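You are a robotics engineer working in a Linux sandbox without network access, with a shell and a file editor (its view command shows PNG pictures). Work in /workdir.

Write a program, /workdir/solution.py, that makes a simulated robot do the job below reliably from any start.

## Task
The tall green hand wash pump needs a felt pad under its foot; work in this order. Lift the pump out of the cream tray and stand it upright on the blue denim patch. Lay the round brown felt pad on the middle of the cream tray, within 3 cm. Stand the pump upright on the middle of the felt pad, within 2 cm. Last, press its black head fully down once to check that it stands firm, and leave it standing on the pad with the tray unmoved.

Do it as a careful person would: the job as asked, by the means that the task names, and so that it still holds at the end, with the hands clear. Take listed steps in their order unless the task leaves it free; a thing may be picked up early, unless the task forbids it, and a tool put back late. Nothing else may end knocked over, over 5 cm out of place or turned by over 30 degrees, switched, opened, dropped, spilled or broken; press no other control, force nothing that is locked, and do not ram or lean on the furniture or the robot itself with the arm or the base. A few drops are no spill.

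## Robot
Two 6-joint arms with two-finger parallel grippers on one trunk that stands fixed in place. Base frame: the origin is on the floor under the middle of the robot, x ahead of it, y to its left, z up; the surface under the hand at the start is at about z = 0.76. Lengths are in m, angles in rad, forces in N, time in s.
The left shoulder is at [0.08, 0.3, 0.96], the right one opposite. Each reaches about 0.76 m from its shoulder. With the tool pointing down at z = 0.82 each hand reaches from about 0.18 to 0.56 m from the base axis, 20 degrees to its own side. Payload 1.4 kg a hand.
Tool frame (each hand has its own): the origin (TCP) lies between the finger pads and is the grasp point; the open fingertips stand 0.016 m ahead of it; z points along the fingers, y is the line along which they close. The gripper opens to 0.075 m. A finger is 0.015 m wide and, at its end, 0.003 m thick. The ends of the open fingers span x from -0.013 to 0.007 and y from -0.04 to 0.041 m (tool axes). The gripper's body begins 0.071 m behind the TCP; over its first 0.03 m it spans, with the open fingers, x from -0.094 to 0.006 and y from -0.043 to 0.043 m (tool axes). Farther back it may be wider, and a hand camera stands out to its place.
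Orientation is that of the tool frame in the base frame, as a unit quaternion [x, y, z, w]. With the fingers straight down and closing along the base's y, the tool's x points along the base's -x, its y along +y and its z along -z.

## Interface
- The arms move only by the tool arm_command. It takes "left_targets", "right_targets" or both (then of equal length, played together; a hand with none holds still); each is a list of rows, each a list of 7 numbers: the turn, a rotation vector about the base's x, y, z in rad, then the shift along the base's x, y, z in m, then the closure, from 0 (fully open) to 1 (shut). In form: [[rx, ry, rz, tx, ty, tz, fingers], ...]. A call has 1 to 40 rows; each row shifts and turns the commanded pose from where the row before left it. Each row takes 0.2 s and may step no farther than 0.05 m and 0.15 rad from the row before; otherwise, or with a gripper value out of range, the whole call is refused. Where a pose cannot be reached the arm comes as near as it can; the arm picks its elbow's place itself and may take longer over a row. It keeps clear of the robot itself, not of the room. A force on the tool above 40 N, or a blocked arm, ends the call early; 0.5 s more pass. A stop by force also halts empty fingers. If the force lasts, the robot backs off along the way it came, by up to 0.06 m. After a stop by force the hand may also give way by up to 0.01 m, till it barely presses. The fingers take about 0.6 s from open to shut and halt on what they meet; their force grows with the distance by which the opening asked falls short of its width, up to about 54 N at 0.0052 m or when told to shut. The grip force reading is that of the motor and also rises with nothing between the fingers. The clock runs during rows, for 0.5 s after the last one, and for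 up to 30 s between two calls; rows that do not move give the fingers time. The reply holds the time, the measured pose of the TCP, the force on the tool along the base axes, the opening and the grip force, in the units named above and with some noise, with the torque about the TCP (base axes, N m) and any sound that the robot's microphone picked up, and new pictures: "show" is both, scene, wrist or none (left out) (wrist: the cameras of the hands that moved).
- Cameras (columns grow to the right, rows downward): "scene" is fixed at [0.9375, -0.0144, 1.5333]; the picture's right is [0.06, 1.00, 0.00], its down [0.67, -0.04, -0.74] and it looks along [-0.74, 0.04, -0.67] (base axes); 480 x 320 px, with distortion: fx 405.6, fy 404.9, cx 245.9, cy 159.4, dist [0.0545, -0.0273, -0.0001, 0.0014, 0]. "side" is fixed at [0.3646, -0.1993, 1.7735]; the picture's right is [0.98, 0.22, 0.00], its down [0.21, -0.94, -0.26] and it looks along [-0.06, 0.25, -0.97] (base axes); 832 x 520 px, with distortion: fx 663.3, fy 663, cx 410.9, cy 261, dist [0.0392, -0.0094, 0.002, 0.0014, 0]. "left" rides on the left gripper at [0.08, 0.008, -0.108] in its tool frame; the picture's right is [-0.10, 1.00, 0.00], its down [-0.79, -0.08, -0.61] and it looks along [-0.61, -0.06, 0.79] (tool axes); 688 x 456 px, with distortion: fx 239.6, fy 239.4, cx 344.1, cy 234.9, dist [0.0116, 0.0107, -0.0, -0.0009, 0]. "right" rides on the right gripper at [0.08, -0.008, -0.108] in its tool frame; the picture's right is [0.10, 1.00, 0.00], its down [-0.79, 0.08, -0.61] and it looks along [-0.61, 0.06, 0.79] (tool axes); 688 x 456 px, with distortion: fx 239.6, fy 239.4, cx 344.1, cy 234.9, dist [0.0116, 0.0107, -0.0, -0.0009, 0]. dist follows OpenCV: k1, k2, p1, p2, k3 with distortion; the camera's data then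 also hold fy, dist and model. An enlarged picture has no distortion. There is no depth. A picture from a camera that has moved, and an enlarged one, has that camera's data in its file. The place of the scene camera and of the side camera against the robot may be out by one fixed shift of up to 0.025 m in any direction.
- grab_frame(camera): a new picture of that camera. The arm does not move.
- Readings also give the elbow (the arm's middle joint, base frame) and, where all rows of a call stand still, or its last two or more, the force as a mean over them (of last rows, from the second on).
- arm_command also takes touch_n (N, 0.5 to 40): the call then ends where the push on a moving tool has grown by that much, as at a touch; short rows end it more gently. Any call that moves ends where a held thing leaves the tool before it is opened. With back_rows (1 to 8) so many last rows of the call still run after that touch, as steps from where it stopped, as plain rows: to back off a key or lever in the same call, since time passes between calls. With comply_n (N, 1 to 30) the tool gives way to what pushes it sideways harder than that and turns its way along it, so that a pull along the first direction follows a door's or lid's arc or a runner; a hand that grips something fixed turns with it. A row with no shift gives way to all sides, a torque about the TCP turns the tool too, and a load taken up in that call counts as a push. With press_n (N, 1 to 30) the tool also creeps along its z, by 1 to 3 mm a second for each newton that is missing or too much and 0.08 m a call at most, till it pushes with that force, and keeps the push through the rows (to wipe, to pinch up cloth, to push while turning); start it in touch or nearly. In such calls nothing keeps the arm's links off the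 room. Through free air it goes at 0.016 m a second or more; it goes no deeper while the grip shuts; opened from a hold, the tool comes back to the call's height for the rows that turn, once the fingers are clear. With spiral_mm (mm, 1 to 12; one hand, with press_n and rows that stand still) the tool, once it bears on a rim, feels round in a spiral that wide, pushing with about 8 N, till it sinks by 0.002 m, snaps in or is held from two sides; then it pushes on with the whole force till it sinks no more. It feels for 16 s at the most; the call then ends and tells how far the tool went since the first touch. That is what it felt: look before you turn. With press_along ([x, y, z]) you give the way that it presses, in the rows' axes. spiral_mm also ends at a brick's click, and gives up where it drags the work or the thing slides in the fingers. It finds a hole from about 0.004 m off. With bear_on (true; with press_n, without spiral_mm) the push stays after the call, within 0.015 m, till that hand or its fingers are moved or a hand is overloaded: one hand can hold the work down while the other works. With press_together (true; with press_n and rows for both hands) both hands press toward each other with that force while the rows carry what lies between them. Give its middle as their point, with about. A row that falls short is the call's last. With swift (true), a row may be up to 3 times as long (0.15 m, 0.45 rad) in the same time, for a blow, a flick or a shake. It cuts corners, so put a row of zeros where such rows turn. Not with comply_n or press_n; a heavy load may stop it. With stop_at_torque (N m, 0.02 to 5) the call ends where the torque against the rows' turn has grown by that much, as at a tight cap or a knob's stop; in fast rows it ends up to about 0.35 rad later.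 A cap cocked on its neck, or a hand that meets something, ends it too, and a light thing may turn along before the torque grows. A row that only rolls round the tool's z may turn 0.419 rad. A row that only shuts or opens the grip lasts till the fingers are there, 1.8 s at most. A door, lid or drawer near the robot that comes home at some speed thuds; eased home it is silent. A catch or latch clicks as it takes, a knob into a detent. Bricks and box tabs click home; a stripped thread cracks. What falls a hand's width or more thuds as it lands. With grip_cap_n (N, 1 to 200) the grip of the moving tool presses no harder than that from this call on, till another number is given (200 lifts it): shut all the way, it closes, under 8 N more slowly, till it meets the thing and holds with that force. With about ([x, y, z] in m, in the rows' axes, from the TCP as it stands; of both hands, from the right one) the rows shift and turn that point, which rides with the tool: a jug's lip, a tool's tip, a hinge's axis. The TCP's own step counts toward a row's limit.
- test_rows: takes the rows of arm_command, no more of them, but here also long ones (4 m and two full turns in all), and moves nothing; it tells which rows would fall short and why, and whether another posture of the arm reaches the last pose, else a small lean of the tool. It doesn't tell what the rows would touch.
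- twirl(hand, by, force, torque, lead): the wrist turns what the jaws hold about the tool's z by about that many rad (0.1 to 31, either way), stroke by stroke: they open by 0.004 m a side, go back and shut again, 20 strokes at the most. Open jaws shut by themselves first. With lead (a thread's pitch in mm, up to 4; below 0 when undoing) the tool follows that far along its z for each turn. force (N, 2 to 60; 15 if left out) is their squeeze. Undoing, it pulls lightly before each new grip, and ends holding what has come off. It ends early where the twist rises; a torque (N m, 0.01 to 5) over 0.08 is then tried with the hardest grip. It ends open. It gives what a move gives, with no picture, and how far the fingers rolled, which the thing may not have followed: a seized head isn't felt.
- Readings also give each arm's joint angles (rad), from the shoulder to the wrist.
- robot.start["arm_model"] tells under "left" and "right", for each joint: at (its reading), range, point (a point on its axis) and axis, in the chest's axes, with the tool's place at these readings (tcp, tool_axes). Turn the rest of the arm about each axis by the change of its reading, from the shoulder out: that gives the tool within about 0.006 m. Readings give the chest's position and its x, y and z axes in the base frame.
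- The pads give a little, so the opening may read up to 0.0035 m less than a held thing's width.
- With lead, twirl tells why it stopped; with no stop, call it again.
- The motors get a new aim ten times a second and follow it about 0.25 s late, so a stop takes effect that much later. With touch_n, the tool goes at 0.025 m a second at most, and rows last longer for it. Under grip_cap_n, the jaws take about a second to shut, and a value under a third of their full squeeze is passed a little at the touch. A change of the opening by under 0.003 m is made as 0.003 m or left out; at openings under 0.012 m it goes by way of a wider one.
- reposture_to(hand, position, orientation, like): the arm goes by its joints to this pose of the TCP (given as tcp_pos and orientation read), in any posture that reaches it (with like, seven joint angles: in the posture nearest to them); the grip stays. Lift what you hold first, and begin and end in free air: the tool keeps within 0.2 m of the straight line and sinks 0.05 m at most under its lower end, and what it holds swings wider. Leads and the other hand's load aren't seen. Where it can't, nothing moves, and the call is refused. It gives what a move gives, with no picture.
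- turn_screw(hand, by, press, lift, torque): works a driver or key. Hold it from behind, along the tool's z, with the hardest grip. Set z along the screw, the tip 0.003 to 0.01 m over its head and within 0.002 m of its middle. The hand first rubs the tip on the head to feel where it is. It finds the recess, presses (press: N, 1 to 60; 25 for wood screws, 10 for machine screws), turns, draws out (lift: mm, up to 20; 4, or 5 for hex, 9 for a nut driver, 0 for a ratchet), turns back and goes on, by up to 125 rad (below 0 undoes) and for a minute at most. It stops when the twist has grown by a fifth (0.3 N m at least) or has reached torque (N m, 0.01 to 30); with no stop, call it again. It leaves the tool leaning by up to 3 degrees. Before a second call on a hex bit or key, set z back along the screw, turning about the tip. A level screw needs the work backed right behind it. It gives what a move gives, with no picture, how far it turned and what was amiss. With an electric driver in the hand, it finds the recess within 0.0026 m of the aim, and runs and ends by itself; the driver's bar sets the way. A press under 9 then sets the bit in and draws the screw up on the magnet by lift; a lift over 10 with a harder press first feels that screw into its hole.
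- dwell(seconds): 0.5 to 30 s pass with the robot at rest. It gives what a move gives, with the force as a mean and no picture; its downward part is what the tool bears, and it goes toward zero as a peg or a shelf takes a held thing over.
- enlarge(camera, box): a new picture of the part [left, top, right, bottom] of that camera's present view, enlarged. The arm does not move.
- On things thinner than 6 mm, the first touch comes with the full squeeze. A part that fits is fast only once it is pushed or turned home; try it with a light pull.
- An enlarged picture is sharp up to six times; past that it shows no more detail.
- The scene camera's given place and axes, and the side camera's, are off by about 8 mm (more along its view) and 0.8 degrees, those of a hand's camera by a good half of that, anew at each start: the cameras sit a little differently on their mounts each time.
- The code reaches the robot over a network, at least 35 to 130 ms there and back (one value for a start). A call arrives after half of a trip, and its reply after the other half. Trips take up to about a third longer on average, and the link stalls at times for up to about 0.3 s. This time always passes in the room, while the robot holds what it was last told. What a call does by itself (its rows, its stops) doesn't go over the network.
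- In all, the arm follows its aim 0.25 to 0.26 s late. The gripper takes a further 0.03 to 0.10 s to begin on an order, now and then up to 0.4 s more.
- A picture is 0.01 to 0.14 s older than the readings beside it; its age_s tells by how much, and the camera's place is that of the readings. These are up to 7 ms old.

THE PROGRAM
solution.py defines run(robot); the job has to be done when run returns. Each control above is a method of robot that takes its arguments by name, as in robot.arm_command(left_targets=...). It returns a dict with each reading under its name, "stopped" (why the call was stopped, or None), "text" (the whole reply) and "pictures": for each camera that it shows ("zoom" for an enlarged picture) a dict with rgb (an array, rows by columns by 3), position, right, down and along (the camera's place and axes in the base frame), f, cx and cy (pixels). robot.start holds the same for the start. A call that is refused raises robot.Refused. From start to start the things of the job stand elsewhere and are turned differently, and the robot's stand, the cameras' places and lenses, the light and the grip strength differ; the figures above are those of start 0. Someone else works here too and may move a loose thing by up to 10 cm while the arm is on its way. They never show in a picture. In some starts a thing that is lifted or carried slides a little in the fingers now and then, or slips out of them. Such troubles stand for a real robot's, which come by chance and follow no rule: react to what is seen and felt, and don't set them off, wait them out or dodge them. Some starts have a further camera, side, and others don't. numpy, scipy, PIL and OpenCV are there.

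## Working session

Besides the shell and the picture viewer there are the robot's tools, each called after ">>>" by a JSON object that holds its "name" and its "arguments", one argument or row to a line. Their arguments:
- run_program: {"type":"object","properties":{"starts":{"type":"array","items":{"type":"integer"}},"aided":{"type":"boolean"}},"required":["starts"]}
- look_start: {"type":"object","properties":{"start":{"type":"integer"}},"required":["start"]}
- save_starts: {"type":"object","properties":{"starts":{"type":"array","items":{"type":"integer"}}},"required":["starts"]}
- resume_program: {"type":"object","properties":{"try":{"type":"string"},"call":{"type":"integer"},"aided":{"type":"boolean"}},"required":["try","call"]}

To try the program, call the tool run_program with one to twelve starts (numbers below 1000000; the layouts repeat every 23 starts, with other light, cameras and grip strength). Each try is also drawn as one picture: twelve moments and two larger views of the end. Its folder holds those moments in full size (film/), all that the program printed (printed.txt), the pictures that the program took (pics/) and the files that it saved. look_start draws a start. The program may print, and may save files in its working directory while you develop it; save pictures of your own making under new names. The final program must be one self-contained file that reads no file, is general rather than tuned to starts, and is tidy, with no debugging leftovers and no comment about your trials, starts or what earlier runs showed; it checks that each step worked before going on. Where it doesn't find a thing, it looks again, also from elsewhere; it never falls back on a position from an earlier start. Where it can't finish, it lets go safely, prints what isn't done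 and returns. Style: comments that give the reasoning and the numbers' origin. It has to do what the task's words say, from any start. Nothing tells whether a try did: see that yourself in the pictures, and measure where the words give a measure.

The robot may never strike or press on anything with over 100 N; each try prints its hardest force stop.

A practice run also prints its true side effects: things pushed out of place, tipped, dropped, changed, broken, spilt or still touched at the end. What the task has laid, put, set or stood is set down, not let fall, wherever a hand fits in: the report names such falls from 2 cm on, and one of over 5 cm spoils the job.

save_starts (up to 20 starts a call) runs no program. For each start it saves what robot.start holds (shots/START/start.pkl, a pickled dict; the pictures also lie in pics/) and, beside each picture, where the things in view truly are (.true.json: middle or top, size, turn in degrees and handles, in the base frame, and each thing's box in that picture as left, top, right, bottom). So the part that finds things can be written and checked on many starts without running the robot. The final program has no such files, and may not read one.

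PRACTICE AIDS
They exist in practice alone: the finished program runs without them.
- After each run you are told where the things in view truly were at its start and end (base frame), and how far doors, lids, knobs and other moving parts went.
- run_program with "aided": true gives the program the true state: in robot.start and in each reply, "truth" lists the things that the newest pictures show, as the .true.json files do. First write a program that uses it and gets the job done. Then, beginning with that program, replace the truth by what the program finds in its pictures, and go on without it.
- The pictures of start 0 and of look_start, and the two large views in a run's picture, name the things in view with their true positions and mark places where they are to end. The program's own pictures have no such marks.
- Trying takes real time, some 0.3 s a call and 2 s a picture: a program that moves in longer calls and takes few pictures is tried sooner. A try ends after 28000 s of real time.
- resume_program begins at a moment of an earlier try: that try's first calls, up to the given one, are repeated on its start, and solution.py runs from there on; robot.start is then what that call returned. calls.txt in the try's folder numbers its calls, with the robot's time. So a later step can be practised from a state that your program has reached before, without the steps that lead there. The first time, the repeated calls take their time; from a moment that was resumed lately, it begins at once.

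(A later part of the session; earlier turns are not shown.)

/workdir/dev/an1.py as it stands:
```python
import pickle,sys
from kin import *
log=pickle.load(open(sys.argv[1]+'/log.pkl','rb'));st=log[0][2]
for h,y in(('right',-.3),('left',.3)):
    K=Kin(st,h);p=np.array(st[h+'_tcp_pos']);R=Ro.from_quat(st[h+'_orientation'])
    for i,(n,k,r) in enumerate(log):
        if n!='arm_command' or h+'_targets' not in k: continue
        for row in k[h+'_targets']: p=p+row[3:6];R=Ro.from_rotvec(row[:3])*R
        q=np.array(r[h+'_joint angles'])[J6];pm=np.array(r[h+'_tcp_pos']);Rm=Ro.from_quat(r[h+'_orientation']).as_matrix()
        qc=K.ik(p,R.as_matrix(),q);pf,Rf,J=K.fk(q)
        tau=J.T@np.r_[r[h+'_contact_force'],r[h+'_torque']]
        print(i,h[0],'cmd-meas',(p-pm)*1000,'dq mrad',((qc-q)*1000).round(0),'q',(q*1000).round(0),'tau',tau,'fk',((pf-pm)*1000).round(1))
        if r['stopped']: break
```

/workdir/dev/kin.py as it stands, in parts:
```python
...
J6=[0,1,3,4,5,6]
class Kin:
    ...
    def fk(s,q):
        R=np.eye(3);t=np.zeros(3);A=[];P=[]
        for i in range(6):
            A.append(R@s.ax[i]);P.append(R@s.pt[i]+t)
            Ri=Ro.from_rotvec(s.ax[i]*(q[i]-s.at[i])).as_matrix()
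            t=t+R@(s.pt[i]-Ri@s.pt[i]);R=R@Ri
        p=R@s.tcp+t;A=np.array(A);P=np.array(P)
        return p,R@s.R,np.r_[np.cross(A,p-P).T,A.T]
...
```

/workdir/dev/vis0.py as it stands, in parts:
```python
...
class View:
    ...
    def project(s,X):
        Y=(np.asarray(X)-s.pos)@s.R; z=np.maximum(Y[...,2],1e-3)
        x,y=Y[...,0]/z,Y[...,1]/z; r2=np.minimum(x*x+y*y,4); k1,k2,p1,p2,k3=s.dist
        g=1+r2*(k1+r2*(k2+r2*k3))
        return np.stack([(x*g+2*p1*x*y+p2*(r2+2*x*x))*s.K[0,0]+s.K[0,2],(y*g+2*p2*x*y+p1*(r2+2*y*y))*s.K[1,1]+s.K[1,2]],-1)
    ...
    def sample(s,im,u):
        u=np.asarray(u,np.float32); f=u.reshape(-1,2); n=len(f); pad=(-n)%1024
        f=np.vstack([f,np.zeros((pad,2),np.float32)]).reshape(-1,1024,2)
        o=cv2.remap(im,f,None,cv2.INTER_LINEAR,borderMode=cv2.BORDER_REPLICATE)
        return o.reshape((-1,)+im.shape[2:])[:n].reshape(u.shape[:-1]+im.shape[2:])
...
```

View /workdir/dev/m.png

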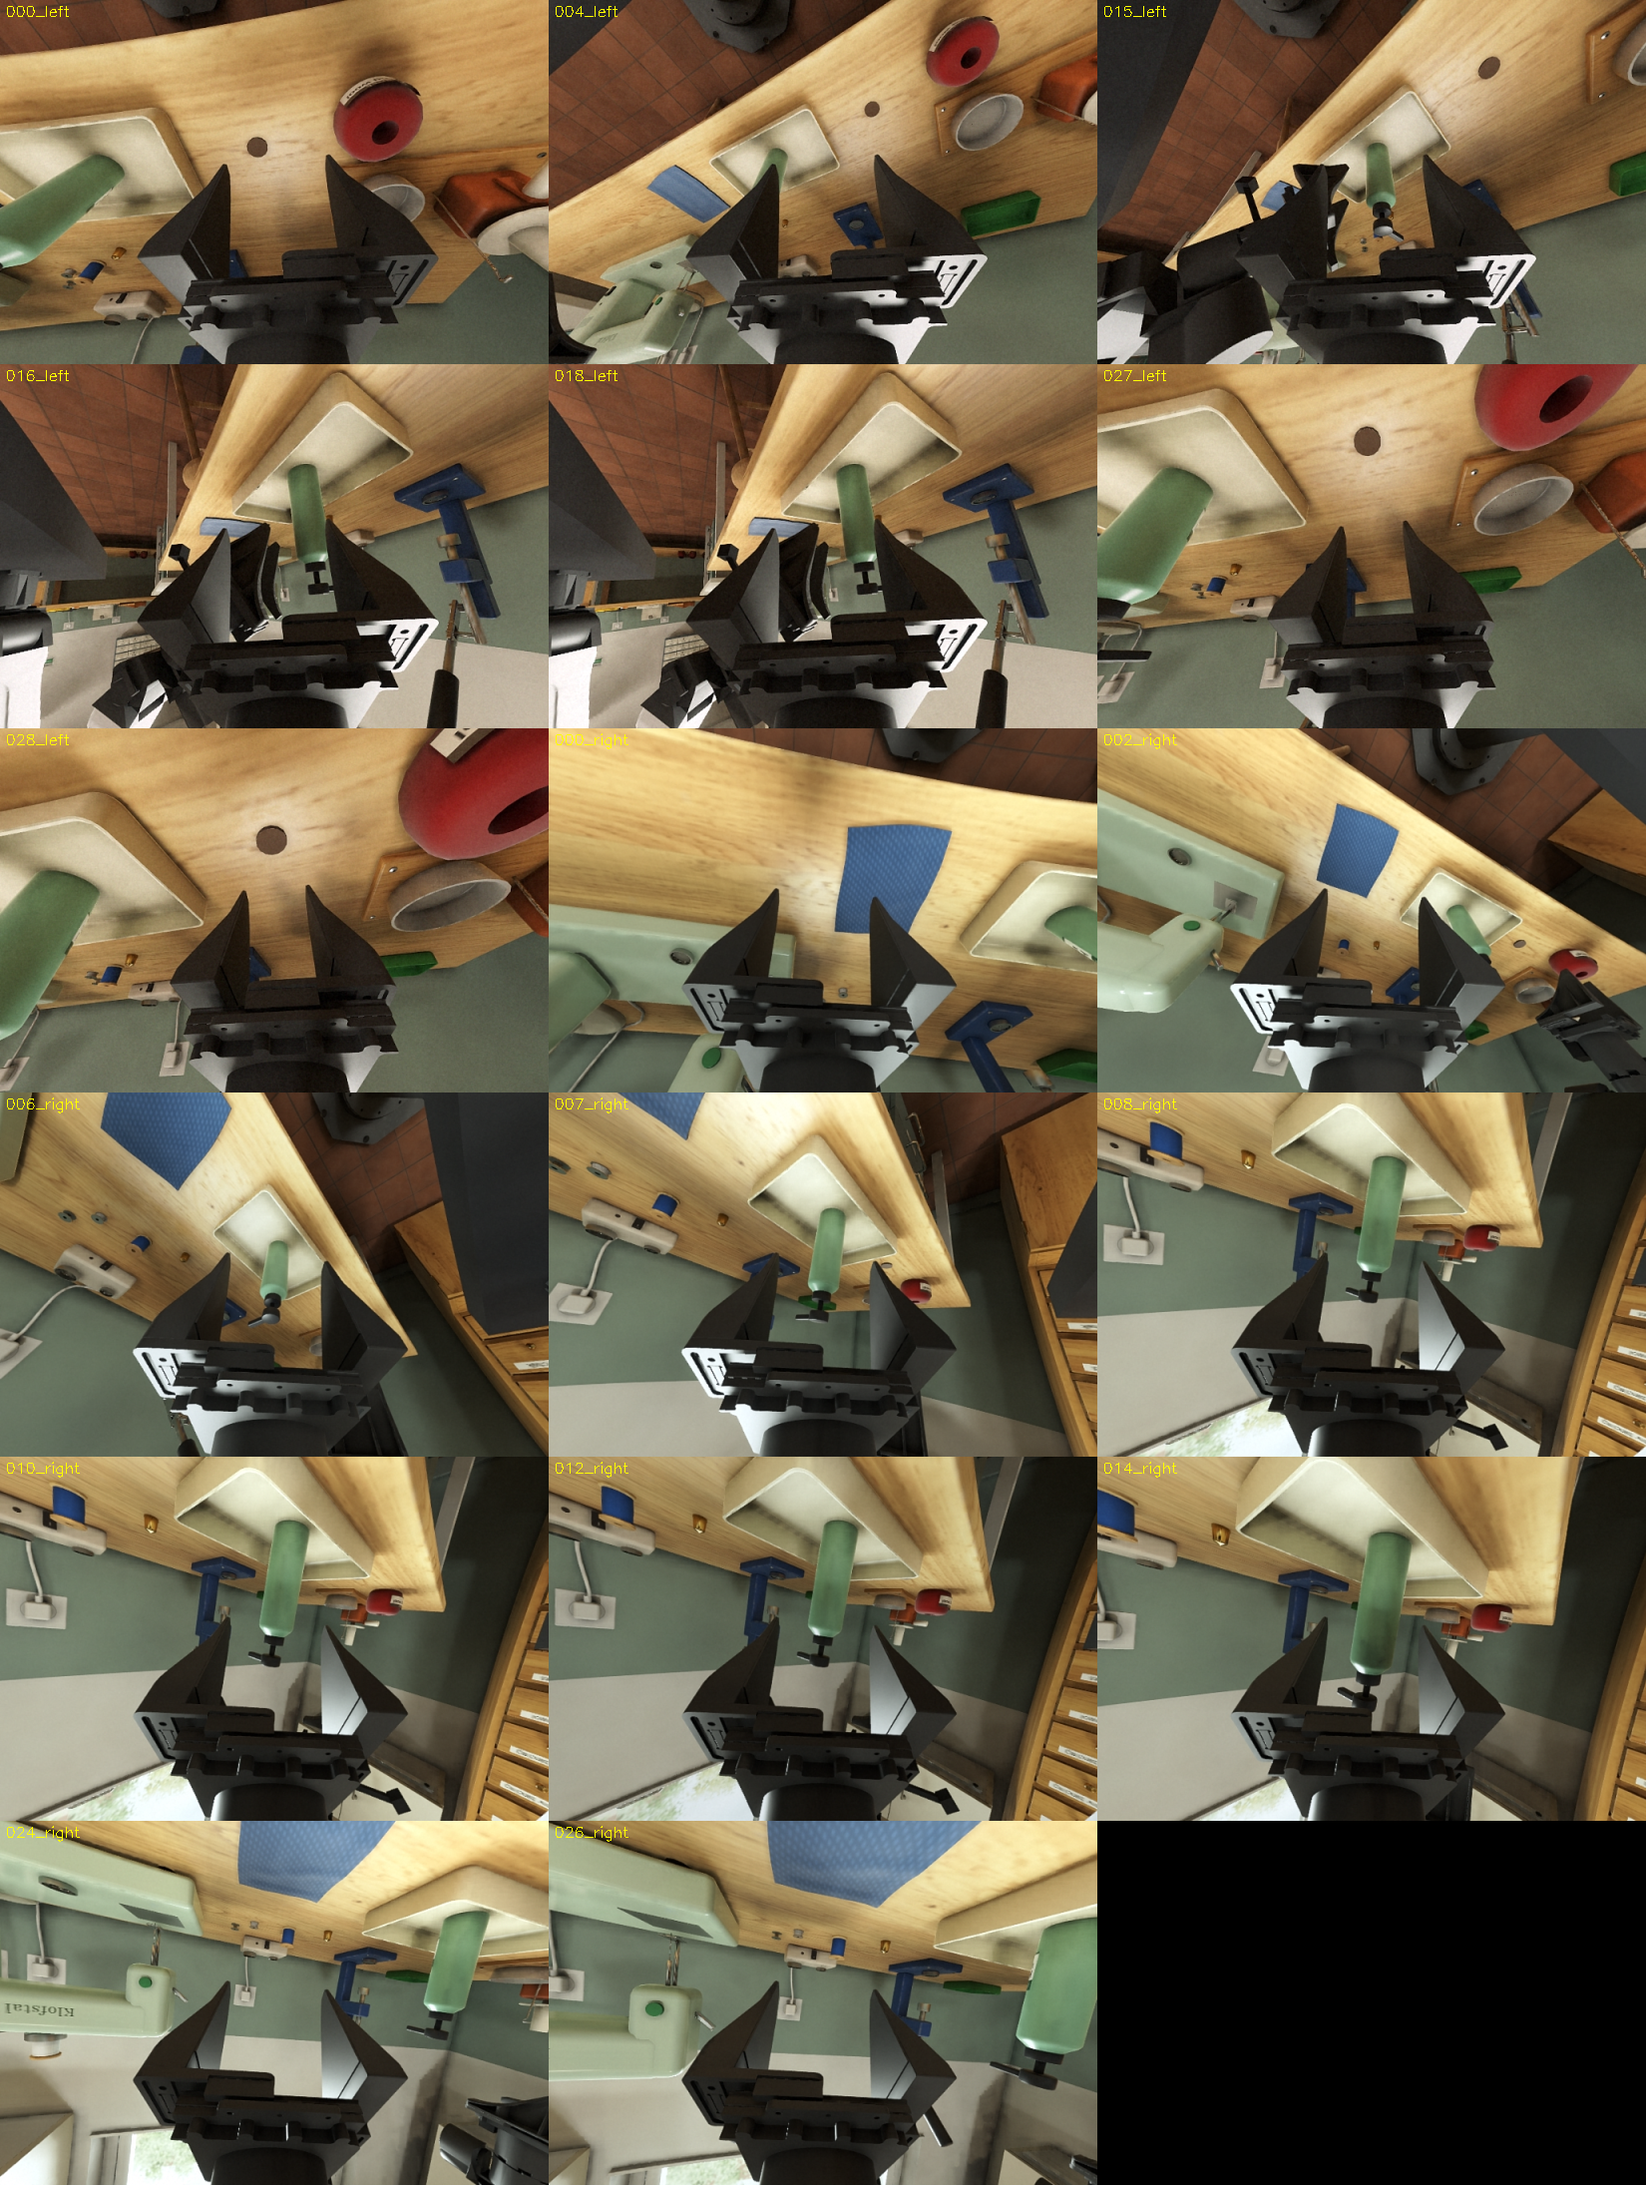

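```bash
cd /workdir/dev; cat > an2.py <<'E'
import pickle,sys
from kin import *
for d in sys.argv[1:]:
  log=pickle.load(open(d+'/log.pkl','rb'));st=log[0][2]
  for h in('right','left'):
    K=Kin(st,h);p=np.array(st[h+'_tcp_pos']);R=Ro.from_quat(st[h+'_orientation']);q0=np.array(st[h+'_joint angles'])[J6]
    L=[];S=[]
    for i,(n,k,r) in enumerate(log):
        if n!='arm_command' or h+'_targets' not in k: continue
        for row in k[h+'_targets']: p=p+row[3:6];R=Ro.from_rotvec(row[:3])*R
        q=np.array(r[h+'_joint angles'])[J6];pm=np.array(r[h+'_tcp_pos']);Rm=Ro.from_quat(r[h+'_orientation']).as_matrix()
        pf,Rf,J=K.fk(q)
        e=np.r_[p-pm,Ro.from_matrix(R.as_matrix()@Rm.T).as_rotvec()]
        if r['stopped'] or abs(e[:3]).max()>0.025: break
        dq=np.linalg.solve(J,e); L.append(dq*1000);S.append((q-q0)*1000);q0=q
    L=np.array(L);S=np.array(S)
    print(d[-8:],h)
    for j in range(6): print('   j',j,'+',L[S[:,j]>30,j].round().astype(int),'-',L[S[:,j]<-30,j].round().astype(int))
E
python3 an2.py ../runs/004_start{0,8,13,22}; python3 an1.py ../runs/003_start0 | cut -c1-170 | head -50
```

```text
4_start0 right
   j 0 + [0 3] - [-5]
   j 1 + [5 9 4] - [-12 -16   6 -10  -7]
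   j 2 + [15 12  9  5] - [ -6 -35   2 -11  -9]
   j 3 + [ 2 25  4 12] - [-10 -10 -12   5   3]
   j 4 + [] - []
   j 5 + [] - []
4_start0 left
   j 0 + [1 3] - [-3 -4 -1]
   j 1 + [6 8] - [-15  -8  -5]
   j 2 + [ 5  8 11 13] - [ -4 -32   0]
   j 3 + [ 2 21 -3] - [ -8 -11  -8 -11]
   j 4 + [3] - [-5]
   j 5 + [5] - [-3 -3]
4_start8 right
   j 0 + [22] - []
   j 1 + [] - [-11]
   j 2 + [] - [-17 -45]
   j 3 + [12 30] - []
   j 4 + [] - []
   j 5 + [] - []
4_start8 left
   j 0 + [0 0] - [-5 -6 -1]
   j 1 + [ 9 17 16] - [ -8 -14 -10]
   j 2 + [4 3 2 2] - [ -9 -34  -9]
   j 3 + [ 1 51  5] - [-2 -5 -9 -8]
   j 4 + [1] - [-9]
   j 5 + [-1] - [-7 -2]
_start13 right
   j 0 + [22 17] - [41]
   j 1 + [11 -6] - [-11  15   6   8  -3 -13]
   j 2 + [-47 -21 -19 -25 -25] - [-12 -39 -41 -23]
   j 3 + [ 8 41 35 39] - [28 10 23 37 31]
   j 4 + [] - []
   j 5 + [] - []
_start13 left
   j 0 + [3 0 2] - [-3  0]
   j 1 + [19 17] - [-16  -8   4]
   j 2 + [16  8  6  1] - [ -5 -37 -21]
   j 3 + [ 2 27  5] - [-13  -3 -10  -8]
   j 4 + [7] - [-4]
   j 5 + [7] - [-4 -2]
_start22 right
   j 0 + [ 3 -2] - [6]
   j 1 + [33 16 12  2] - [  3 -16   7  -6 -13]
   j 2 + [14 12  9 -4] - [-27 -52 -16 -10  -2]
   j 3 + [ 9 28 -3  6] - [ -2 -11 -14  -3  -5]
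   j 4 + [] - []
   j 5 + [] - []
_start22 left
   j 0 + [22 19 18] - [10 16]
   j 1 + [20 30 34 28] - [-12  -5]
   j 2 + [-20 -41] - [-10 -42 -44 -61]
   j 3 + [ 8 25 24] - [18 16 37 30]
   j 4 + [4] - [1]
   j 5 + [8] - [-12 -11]
3 r cmd-meas [ 0.5 -0.3  5.6] dq mrad [ -2. -13.  -4.   3.   1.  -0.] q [  -3.  438. 1374. 1340. 1562.   -3.] tau [-0.19  0.96  0.6  -0.21  0.15 -0.08] fk [0.2 0.5 0.4]
4 r cmd-meas [ 1.46  1.2  -0.8 ] dq mrad [ 2.  4. -2. -5.  4. -3.] q [ 747.  340. 1349. 1178. 1566.    3.] tau [-0.34  0.12  0.67  0.62  0.1  -0.05] fk [ 0.1 -0.1 -0.1]
5 r cmd-meas [-1.27 -1.    1.1 ] dq mrad [  2. -16.  18. -13.   4.  -2.] q [ 752.  138. 1801.  688. 1573.   -2.] tau [-0.32 -0.47 -1.29 -0.83  0.1  -0.  ] fk [-0.1  0.2  
6 r cmd-meas [-0.2  -0.78  0.7 ] dq mrad [ -3. -10.  15. -17.  -7.  -5.] q [ 756.   28. 2244.   84. 1581.    2.] tau [-0.07 -0.07 -0.93 -0.59  0.01  0.01] fk [ 0.3 -0.   
7 r cmd-meas [ 3.33  2.06 -1.9 ] dq mrad [ -4.  16. -12.  -6.  -8.  -4.] q [ 752.  244. 2128.  -26. 1571.   -2.] tau [ 0.48  0.15  1.3   0.82 -0.16  0.08] fk [-0.1 -0.1 -
8 r cmd-meas [ 2.33  0.86 -1.6 ] dq mrad [ -4.  12. -10.  -0.  -8.  -4.] q [ 752.  244. 2122.  -24. 1571.   -2.] tau [-0.06  0.4   1.2   0.71  0.02  0.04] fk [ 0.  -0.2 -
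9 r cmd-meas [ 1.63  0.26 -0.9 ] dq mrad [-4.  8. -9.  5. -8. -4.] q [ 752.  244. 2117.  -21. 1571.   -2.] tau [-0.17  0.45  1.17  0.63  0.08  0.04] fk [ 0.1 -0.1 -0.1]
10 r cmd-meas [2.43 1.26 1.8 ] dq mrad [ -4.   4. -13.   8.  -8.  -4.] q [ 752.  244. 2117.  -16. 1571.   -2.] tau [ 0.12  0.69  1.07  0.5  -0.02  0.03] fk [ 0.2  0.2 -0.
11 r cmd-meas [ 2.33  1.26 -0.1 ] dq mrad [-4.  8. -9. -0. -8. -4.] q [ 752.  244. 2117.  -16. 1571.   -2.] tau [-0.03  0.67  1.17  0.61  0.05  0.03] fk [0.1 0.2 0. ]
12 r cmd-meas [ 2.33  0.96 -2.1 ] dq mrad [-4. 12. -5. -7. -8. -4.] q [ 752.  244. 2117.  -17. 1571.   -2.] tau [-0.07 -0.5   0.2   0.26  0.07  0.03] fk [0.2 0.1 0.2]
13 r cmd-meas [ 1.63  0.36 -3.4 ] dq mrad [-4. 12. -1. -9. -8. -4.] q [ 752.  248. 2117.  -23. 1571.   -2.] tau [ 0.3  -0.59 -0.24 -0.   -0.1   0.05] fk [0.2 0.1 0. ]
14 r cmd-meas [ 0.33 -0.84 -3.9 ] dq mrad [-4. 10.  3. -5. -6. -4.] q [ 752.  255. 2117.  -35. 1569.   -2.] tau [-0.17 -0.51 -0.44 -0.12  0.08 -0.03] fk [-0.   0.4  0.3]
15 r cmd-meas [-0.04  0.02 -3.5 ] dq mrad [-1.  8.  3. -5. -3. -0.] q [ 754.  257. 2117.  -35. 1571.   -2.] tau [ 0.41 -0.72 -0.43 -0.11 -0.17  0.04] fk [ 0.5  0.1 -0.2]
16 r cmd-meas [-0.8   0.48 -3.6 ] dq mrad [ 2.  8.  3. -5.  1.  4.] q [ 757.  257. 2117.  -35. 1571.   -2.] tau [-0.34 -0.25  0.08  0.13  0.13 -0.06] fk [ 0.2  0.  -0.3]
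17 r cmd-meas [-0.67  0.14 -3.5 ] dq mrad [ 2.  8.  2. -5.  3.  3.] q [ 763.  257. 2117.  -35. 1573.    3.] tau [-0.45 -0.45 -0.1   0.06  0.14 -0.05] fk [-0.1  0.1 -0.2]
18 r cmd-meas [ 0.4  -0.42 -3.5 ] dq mrad [-2.  8.  3. -5. -1. -1.] q [ 761.  257. 2117.  -35. 1573.    3.] tau [-0.03 -0.35 -0.27 -0.07  0.02 -0.01] fk [ 0.3  0.3 -0.2]
19 r cmd-meas [ 1.26 -1.38 -3.4 ] dq mrad [-4.  8.  3. -5. -5. -4.] q [ 757.  257. 2117.  -35. 1573.    2.] tau [ 0.36 -0.32  0.11  0.16 -0.13  0.07] fk [ 1.  -0.5 -0.1]
20 r cmd-meas [ 1.53 -1.94 -3.3 ] dq mrad [-8.  8.  1. -5. -8. -6.] q [ 756.  257. 2119.  -35. 1571.    0.] tau [ 0.16 -0.72 -0.57 -0.2  -0.05  0.08] fk [-0.5 -0.2 -0.7]
21 r cmd-meas [ 1.59 -1.81 -3.2 ] dq mrad [-7.  8.  0. -5. -8. -7.] q [ 749.  257. 2119.  -35. 1567.   -3.] tau [ 0.59 -0.74 -0.51 -0.16 -0.21  0.12] fk [-0.  -0.4 -0.6]
22 r cmd-meas [ 0.33 -2.87 -2.9 ] dq mrad [-7.  1.  7. -5. -8. -7.] q [ 749.  257. 2121.  -37. 1567.   -3.] tau [ 0.07 -0.55 -1.07 -0.57 -0.    0.01] fk [ 0.  -0.3 -0.7]
23 r cmd-meas [ 0.77 -0.93  0.9 ] dq mrad [-5. -4.  4. -6. -7. -5.] q [ 747.  255. 2133.  -38. 1566.   -5.] tau [ 0.64 -0.13 -0.77 -0.43 -0.22  0.07] fk [-0.2 -0.1 -0.1]
24 r cmd-meas [ 1.4 -0.5  3.3] dq mrad [ -5. -11.   4.  -8.  -7.  -5.] q [ 747.  255. 2142.  -38. 1566.   -5.] tau [-0.02 -0.08 -1.16 -0.69  0.03 -0.  ] fk [-0.4 -0.4 -0.
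25 r cmd-meas [2.77 0.97 3.3 ] dq mrad [-5. -4. -5. -6. -7. -5.] q [ 747.  255. 2142.  -38. 1566.   -5.] tau [ 0.29  0.   -0.54 -0.32 -0.09  0.03] fk [-0.5 -0.3 -0.9]
26 r cmd-meas [3.83 1.93 3.1 ] dq mrad [ -5.   3. -12.  -2.  -7.  -5.] q [ 747.  255. 2140.  -40. 1566.   -5.] tau [ 0.29  0.73  1.57  0.89 -0.08  0.05] fk [-0.1  0.  -0.
27 r cmd-meas [ 2.09  0.69 -1.1 ] dq mrad [-5. 10. -9. -0. -7. -5.] q [ 747.  255. 2128.  -40. 1566.   -5.] tau [ 0.35  0.19  1.25  0.78 -0.12  0.08] fk [-0.3  0.2 -0.1]
28 r cmd-meas [ 1.95  0.56 -0.9 ] dq mrad [-3.  7. -8.  2. -7. -5.] q [ 745.  264. 2119.  -40. 1566.   -5.] tau [ 0.22  0.26  1.36  0.82 -0.07  0.03] fk [ 0.4 -0.4 -0.5]
30 r cmd-meas [1.09 1.21 5.9 ] dq mrad [  1. -11.  -8.   7.   5.   4.] q [ 745.   94. 2032.  506. 1560.   -9.] tau [-0.09  1.25  1.19  0.32  0.05 -0.03] fk [0.  0.4 0.2]
31 l cmd-meas [1.4 0.3 5.4] dq mrad [  0.  -8. -11.   7.   1.   0.] q [   5.  433. 1379. 1340. 1564.   -5.] tau [-0.1   0.7   0.47 -0.11  0.07 -0.01] fk [0.5 0.3 0.2]
32 l cmd-meas [-0.27 -0.29  1.3 ] dq mrad [  5. -11.   9.  -9.   8.   7.] q [ 581.  113. 1637. 1127. 1564.   -9.] tau [-0.17 -0.27 -1.19 -0.9   0.06 -0.05] fk [0.2 0.1 0.
33 l cmd-meas [-0.53 -1.08  0.  ] dq mrad [ 8. -5.  7. -8.  9.  4.] q [ 586. -126. 2059.  679. 1573.    2.] tau [-0.19 -0.34 -1.33 -0.9   0.07 -0.05] fk [0.2 0.1 0.2]
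34 l cmd-meas [-0.58 -0.21  0.8 ] dq mrad [ 3. -7.  7. -8. -2. -3.] q [ 595. -213. 2464.  105. 1585.    5.] tau [-0.29 -0.26 -1.21 -0.73  0.11 -0.07] fk [0.3 0.5 0.3]
35 l cmd-meas [ 4.38 -2.08  1.7 ] dq mrad [ -3.   8.  -9. -12.  -5.  -4.] q [ 593.   38. 2377.  -54. 1576.    2.] tau [ 0.21  0.06  1.53  1.03 -0.08  0.01] fk [-0.   0.2 
36 l cmd-meas [ 2.88 -1.28  1.7 ] dq mrad [-3.  4. -9. -2. -5. -4.] q [ 593.   37. 2372.  -54. 1576.    2.] tau [ 0.35  0.11  0.74  0.45 -0.13  0.09] fk [-0.  -0.  -0.2]
37 l cmd-meas [ 1.38 -0.18  1.7 ] dq mrad [-3. -1. -6.  4. -5. -4.] q [ 593.   37. 2365.  -51. 1576.    2.] tau [0.04 0.26 0.57 0.28 0.   0.02] fk [-0.   0.1 -0.2]
38 l cmd-meas [ 1.98 -0.78  4.  ] dq mrad [-2. -6. -6.  2. -5. -2.] q [ 592.   37. 2361.  -40. 1576.    0.] tau [-0.19  0.69  1.03  0.45  0.11 -0.01] fk [ 0.1  0.3 -0. ]
39 l cmd-meas [ 1.98 -0.78  2.1 ] dq mrad [-3. -1. -2. -7. -5. -2.] q [ 593.   37. 2361.  -40. 1576.    0.] tau [ 0.09  0.28  0.08 -0.03 -0.02  0.05] fk [-0.1  0.   0.1]
40 l cmd-meas [ 1.78 -0.58  0.  ] dq mrad [ -3.   4.   2. -14.  -5.  -4.] q [ 593.   37. 2361.  -42. 1576.    2.] tau [-0.07 -0.32 -0.36 -0.12  0.05  0.  ] fk [ 0.  -0.1 
41 l cmd-meas [ 0.98 -0.08 -2.6 ] dq mrad [ -2.   9.   5. -17.  -3.  -2.] q [ 592.   37. 2363.  -49. 1574.    0.] tau [ 0.15 -0.72 -0.59 -0.21 -0.08  0.04] fk [-0.1  0.1 
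42 l cmd-meas [-0.22  0.82 -3.8 ] dq mrad [ -2.   7.   9. -16.  -5.  -2.] q [ 592.   44. 2363.  -59. 1576.    0.] tau [ 0.29 -0.59 -0.52 -0.15 -0.1   0.09] fk [ 0.1  0.5 
43 l cmd-meas [ 0.09  0.98 -3.9 ] dq mrad [ -3.   7.   9. -16.  -4.  -5.] q [ 586.   44. 2363.  -59. 1571.   -2.] tau [ 0.1  -0.8  -1.09 -0.46 -0.03  0.11] fk [ 0.1  0.3 
44 l cmd-meas [-0.    1.34 -3.7 ] dq mrad [ -5.   7.   9. -16.  -5.  -5.] q [ 581.   44. 2363.  -59. 1567.   -7.] tau [ 0.61 -0.46  0.03  0.15 -0.25  0.16] fk [-0.3  0.2 
45 l cmd-meas [ 0.01  0.71 -3.5 ] dq mrad [ -3.   7.   9. -16.  -3.  -5.] q [ 572.   44. 2363.  -59. 1560.  -12.] tau [-0.04 -0.43 -0.52 -0.19  0.03  0.05] fk [-0.  -0.  
46 l cmd-meas [-0.5   0.04 -3.4 ] dq mrad [  0.   7.   9. -16.  -0.   0.] q [ 576.   44. 2363.  -59. 1562.  -12.] tau [-0.03 -0.73 -0.63 -0.21  0.01  0.01] fk [-0.1 -0.  
47 l cmd-meas [-1.11 -1.02 -3.4 ] dq mrad [  5.   7.   9. -16.   5.   5.] q [ 578.   44. 2363.  -59. 1562.  -12.] tau [-0.09 -0.65 -0.41 -0.07  0.05 -0.06] fk [ 0.  -0.1 
48 l cmd-meas [-0.82 -0.68 -3.4 ] dq mrad [  5.   7.   9. -16.   7.   7.] q [ 585.   44. 2363.  -59. 1564.   -9.] tau [-0.39 -0.79 -0.81 -0.28  0.13 -0.07] fk [ 0.1 -0.1 
49 l cmd-meas [-0.63 -0.55 -3.2 ] dq mrad [  5.   7.   9. -16.   9.   7.] q [ 592.   44. 2363.  -59. 1567.   -5.] tau [-0.17 -0.81 -0.99 -0.4   0.06 -0.08] fk [ 0.1 -0.3 
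50 l cmd-meas [-1.1  -0.14 -1.9 ] dq mrad [  4.  -0.  10. -12.   7.   5.] q [ 593.   44. 2370.  -63. 1569.   -3.] tau [-0.37 -0.66 -0.9  -0.38  0.15 -0.05] fk [-0.1 -0.2 
51 l cmd-meas [ 0.04 -0.43  1.4 ] dq mrad [  4.  -8.   8. -15.   7.   5.] q [ 593.   44. 2379.  -61. 1569.   -3.] tau [-0.53  0.02 -0.81 -0.5   0.23 -0.09] fk [-0.2  0.4 
52 l cmd-meas [-0.32 -0.52  2.2 ] dq mrad [  4. -11.  11. -13.   7.   6.] q [ 593.   40. 2384.  -63. 1569.   -3.] tau [-0.07  0.03 -0.88 -0.53 -0.02  0.01] fk [ 0.2 -0.3 
53 l cmd-meas [ 1.34 -1.63  2.2 ] dq mrad [  4.  -4.   3. -13.   7.   5.] q [ 593.   40. 2384.  -63. 1569.   -3.] tau [-0.29  0.03 -0.64 -0.38  0.14 -0.09] fk [ 0.2 -0.3 
```

```bash
cd /workdir/dev; cat > f2.py <<'E'
import pickle,cv2,numpy as np
rows=[]
for s in (0,1,8,13,17,22):
    log=pickle.load(open(f'../runs/004_start{s}/log.pkl','rb'))
    row=[]
    for i,h in((6,'right'),(13,'left')):
        im=log[i][2]['pictures'][h]['rgb'][:300,150:560]
        lg=np.log(cv2.GaussianBlur(im.astype(np.float32),(0,0),1)+12)
        p=np.clip((lg[...,2]-lg[...,0]+0.9)*255,0,255).astype(np.uint8)
        row+=[im[...,::-1],np.dstack([p]*3)]
    rows.append(np.hstack(row))
cv2.imwrite('m.png',np.vstack(rows))
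E
python3 f2.py
```

```text
(no output)
```

View /workdir/dev/m.png

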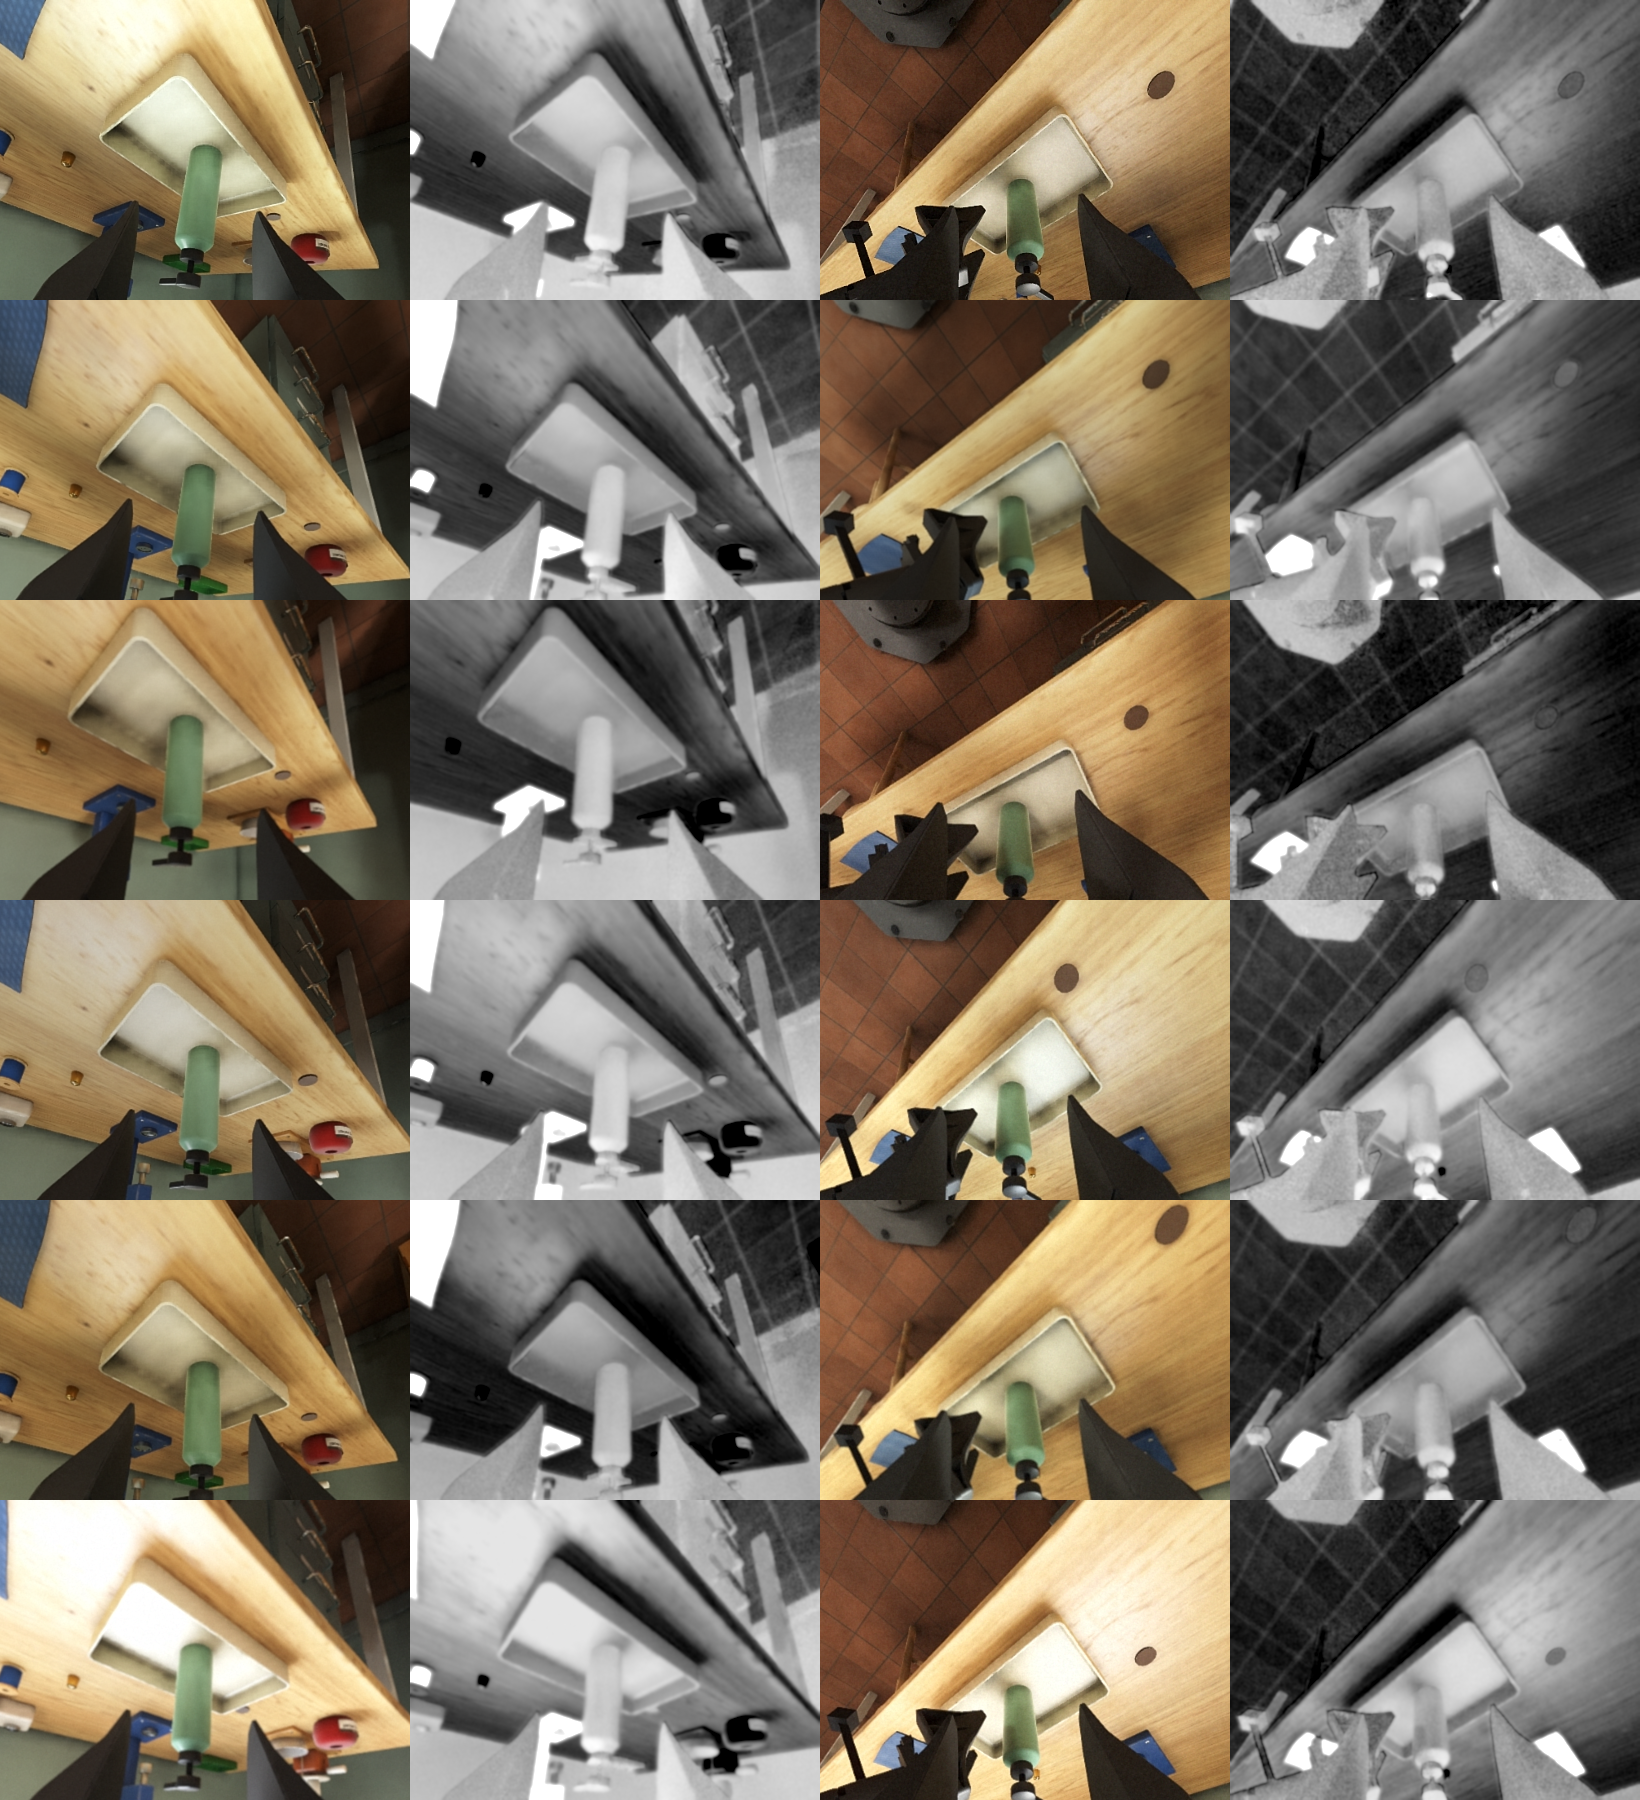

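```bash
cd /workdir/dev; cat > fing.py <<'E'
import pickle,cv2,numpy as np
from vis0 import *
# rectify every start picture onto the tool plane x=X0 and average
X0=0.004
ys=np.arange(-0.09,0.09,0.00025); zs=np.arange(0.03,-0.075,-0.00025)
Y,Z=np.meshgrid(ys,zs)
out=[]
for h in('left','right'):
    acc=[];one=None
    for s in range(40):
        st=pickle.load(open(f'../shots/{s}/start.pkl','rb'));v=View(st['pictures'][h])
        R=Ro.from_quat(st[h+'_orientation']).as_matrix();p=np.array(st[h+'_tcp_pos'])
        u=v.project(p+np.stack([Y*0+X0,Y,Z],-1)@R.T)
        im=v.sample(v.rgb,u); acc.append(im)
        if s<3: print(h,(v.pos-p)@R,st[h+'_width'])
    out.append(np.vstack([np.median(acc,0),acc[1],acc[2]]))
M=np.clip(np.hstack(out)*1.3,0,255).astype(np.uint8)[...,::-1].copy()
for k in range(2):
  for r in range(3):
    for y in np.arange(-0.08,0.081,0.01):
        for z in np.arange(0.02,-0.071,-0.01):
            cv2.circle(M,(int(round((y+0.09)/0.00025))+k*len(ys),int(round((0.03-z)/0.00025))+r*len(zs)),2,(0,0,255) if abs(y)<1e-6 or abs(z)<1e-6 else (255,255,0),-1)
cv2.imwrite('m.png',M)
E
python3 fing.py
```

```text
left [ 0.07977877  0.00865656 -0.10761595] 0.075
left [ 0.07895765  0.00819658 -0.10778662] 0.075
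left [ 0.07991263  0.00713513 -0.10771036] 0.075
right [ 0.08085111 -0.00870056 -0.1078967 ] 0.075
right [ 0.08145609 -0.00735854 -0.10753523] 0.075
right [ 0.07903841 -0.00674619 -0.10799722] 0.075
```

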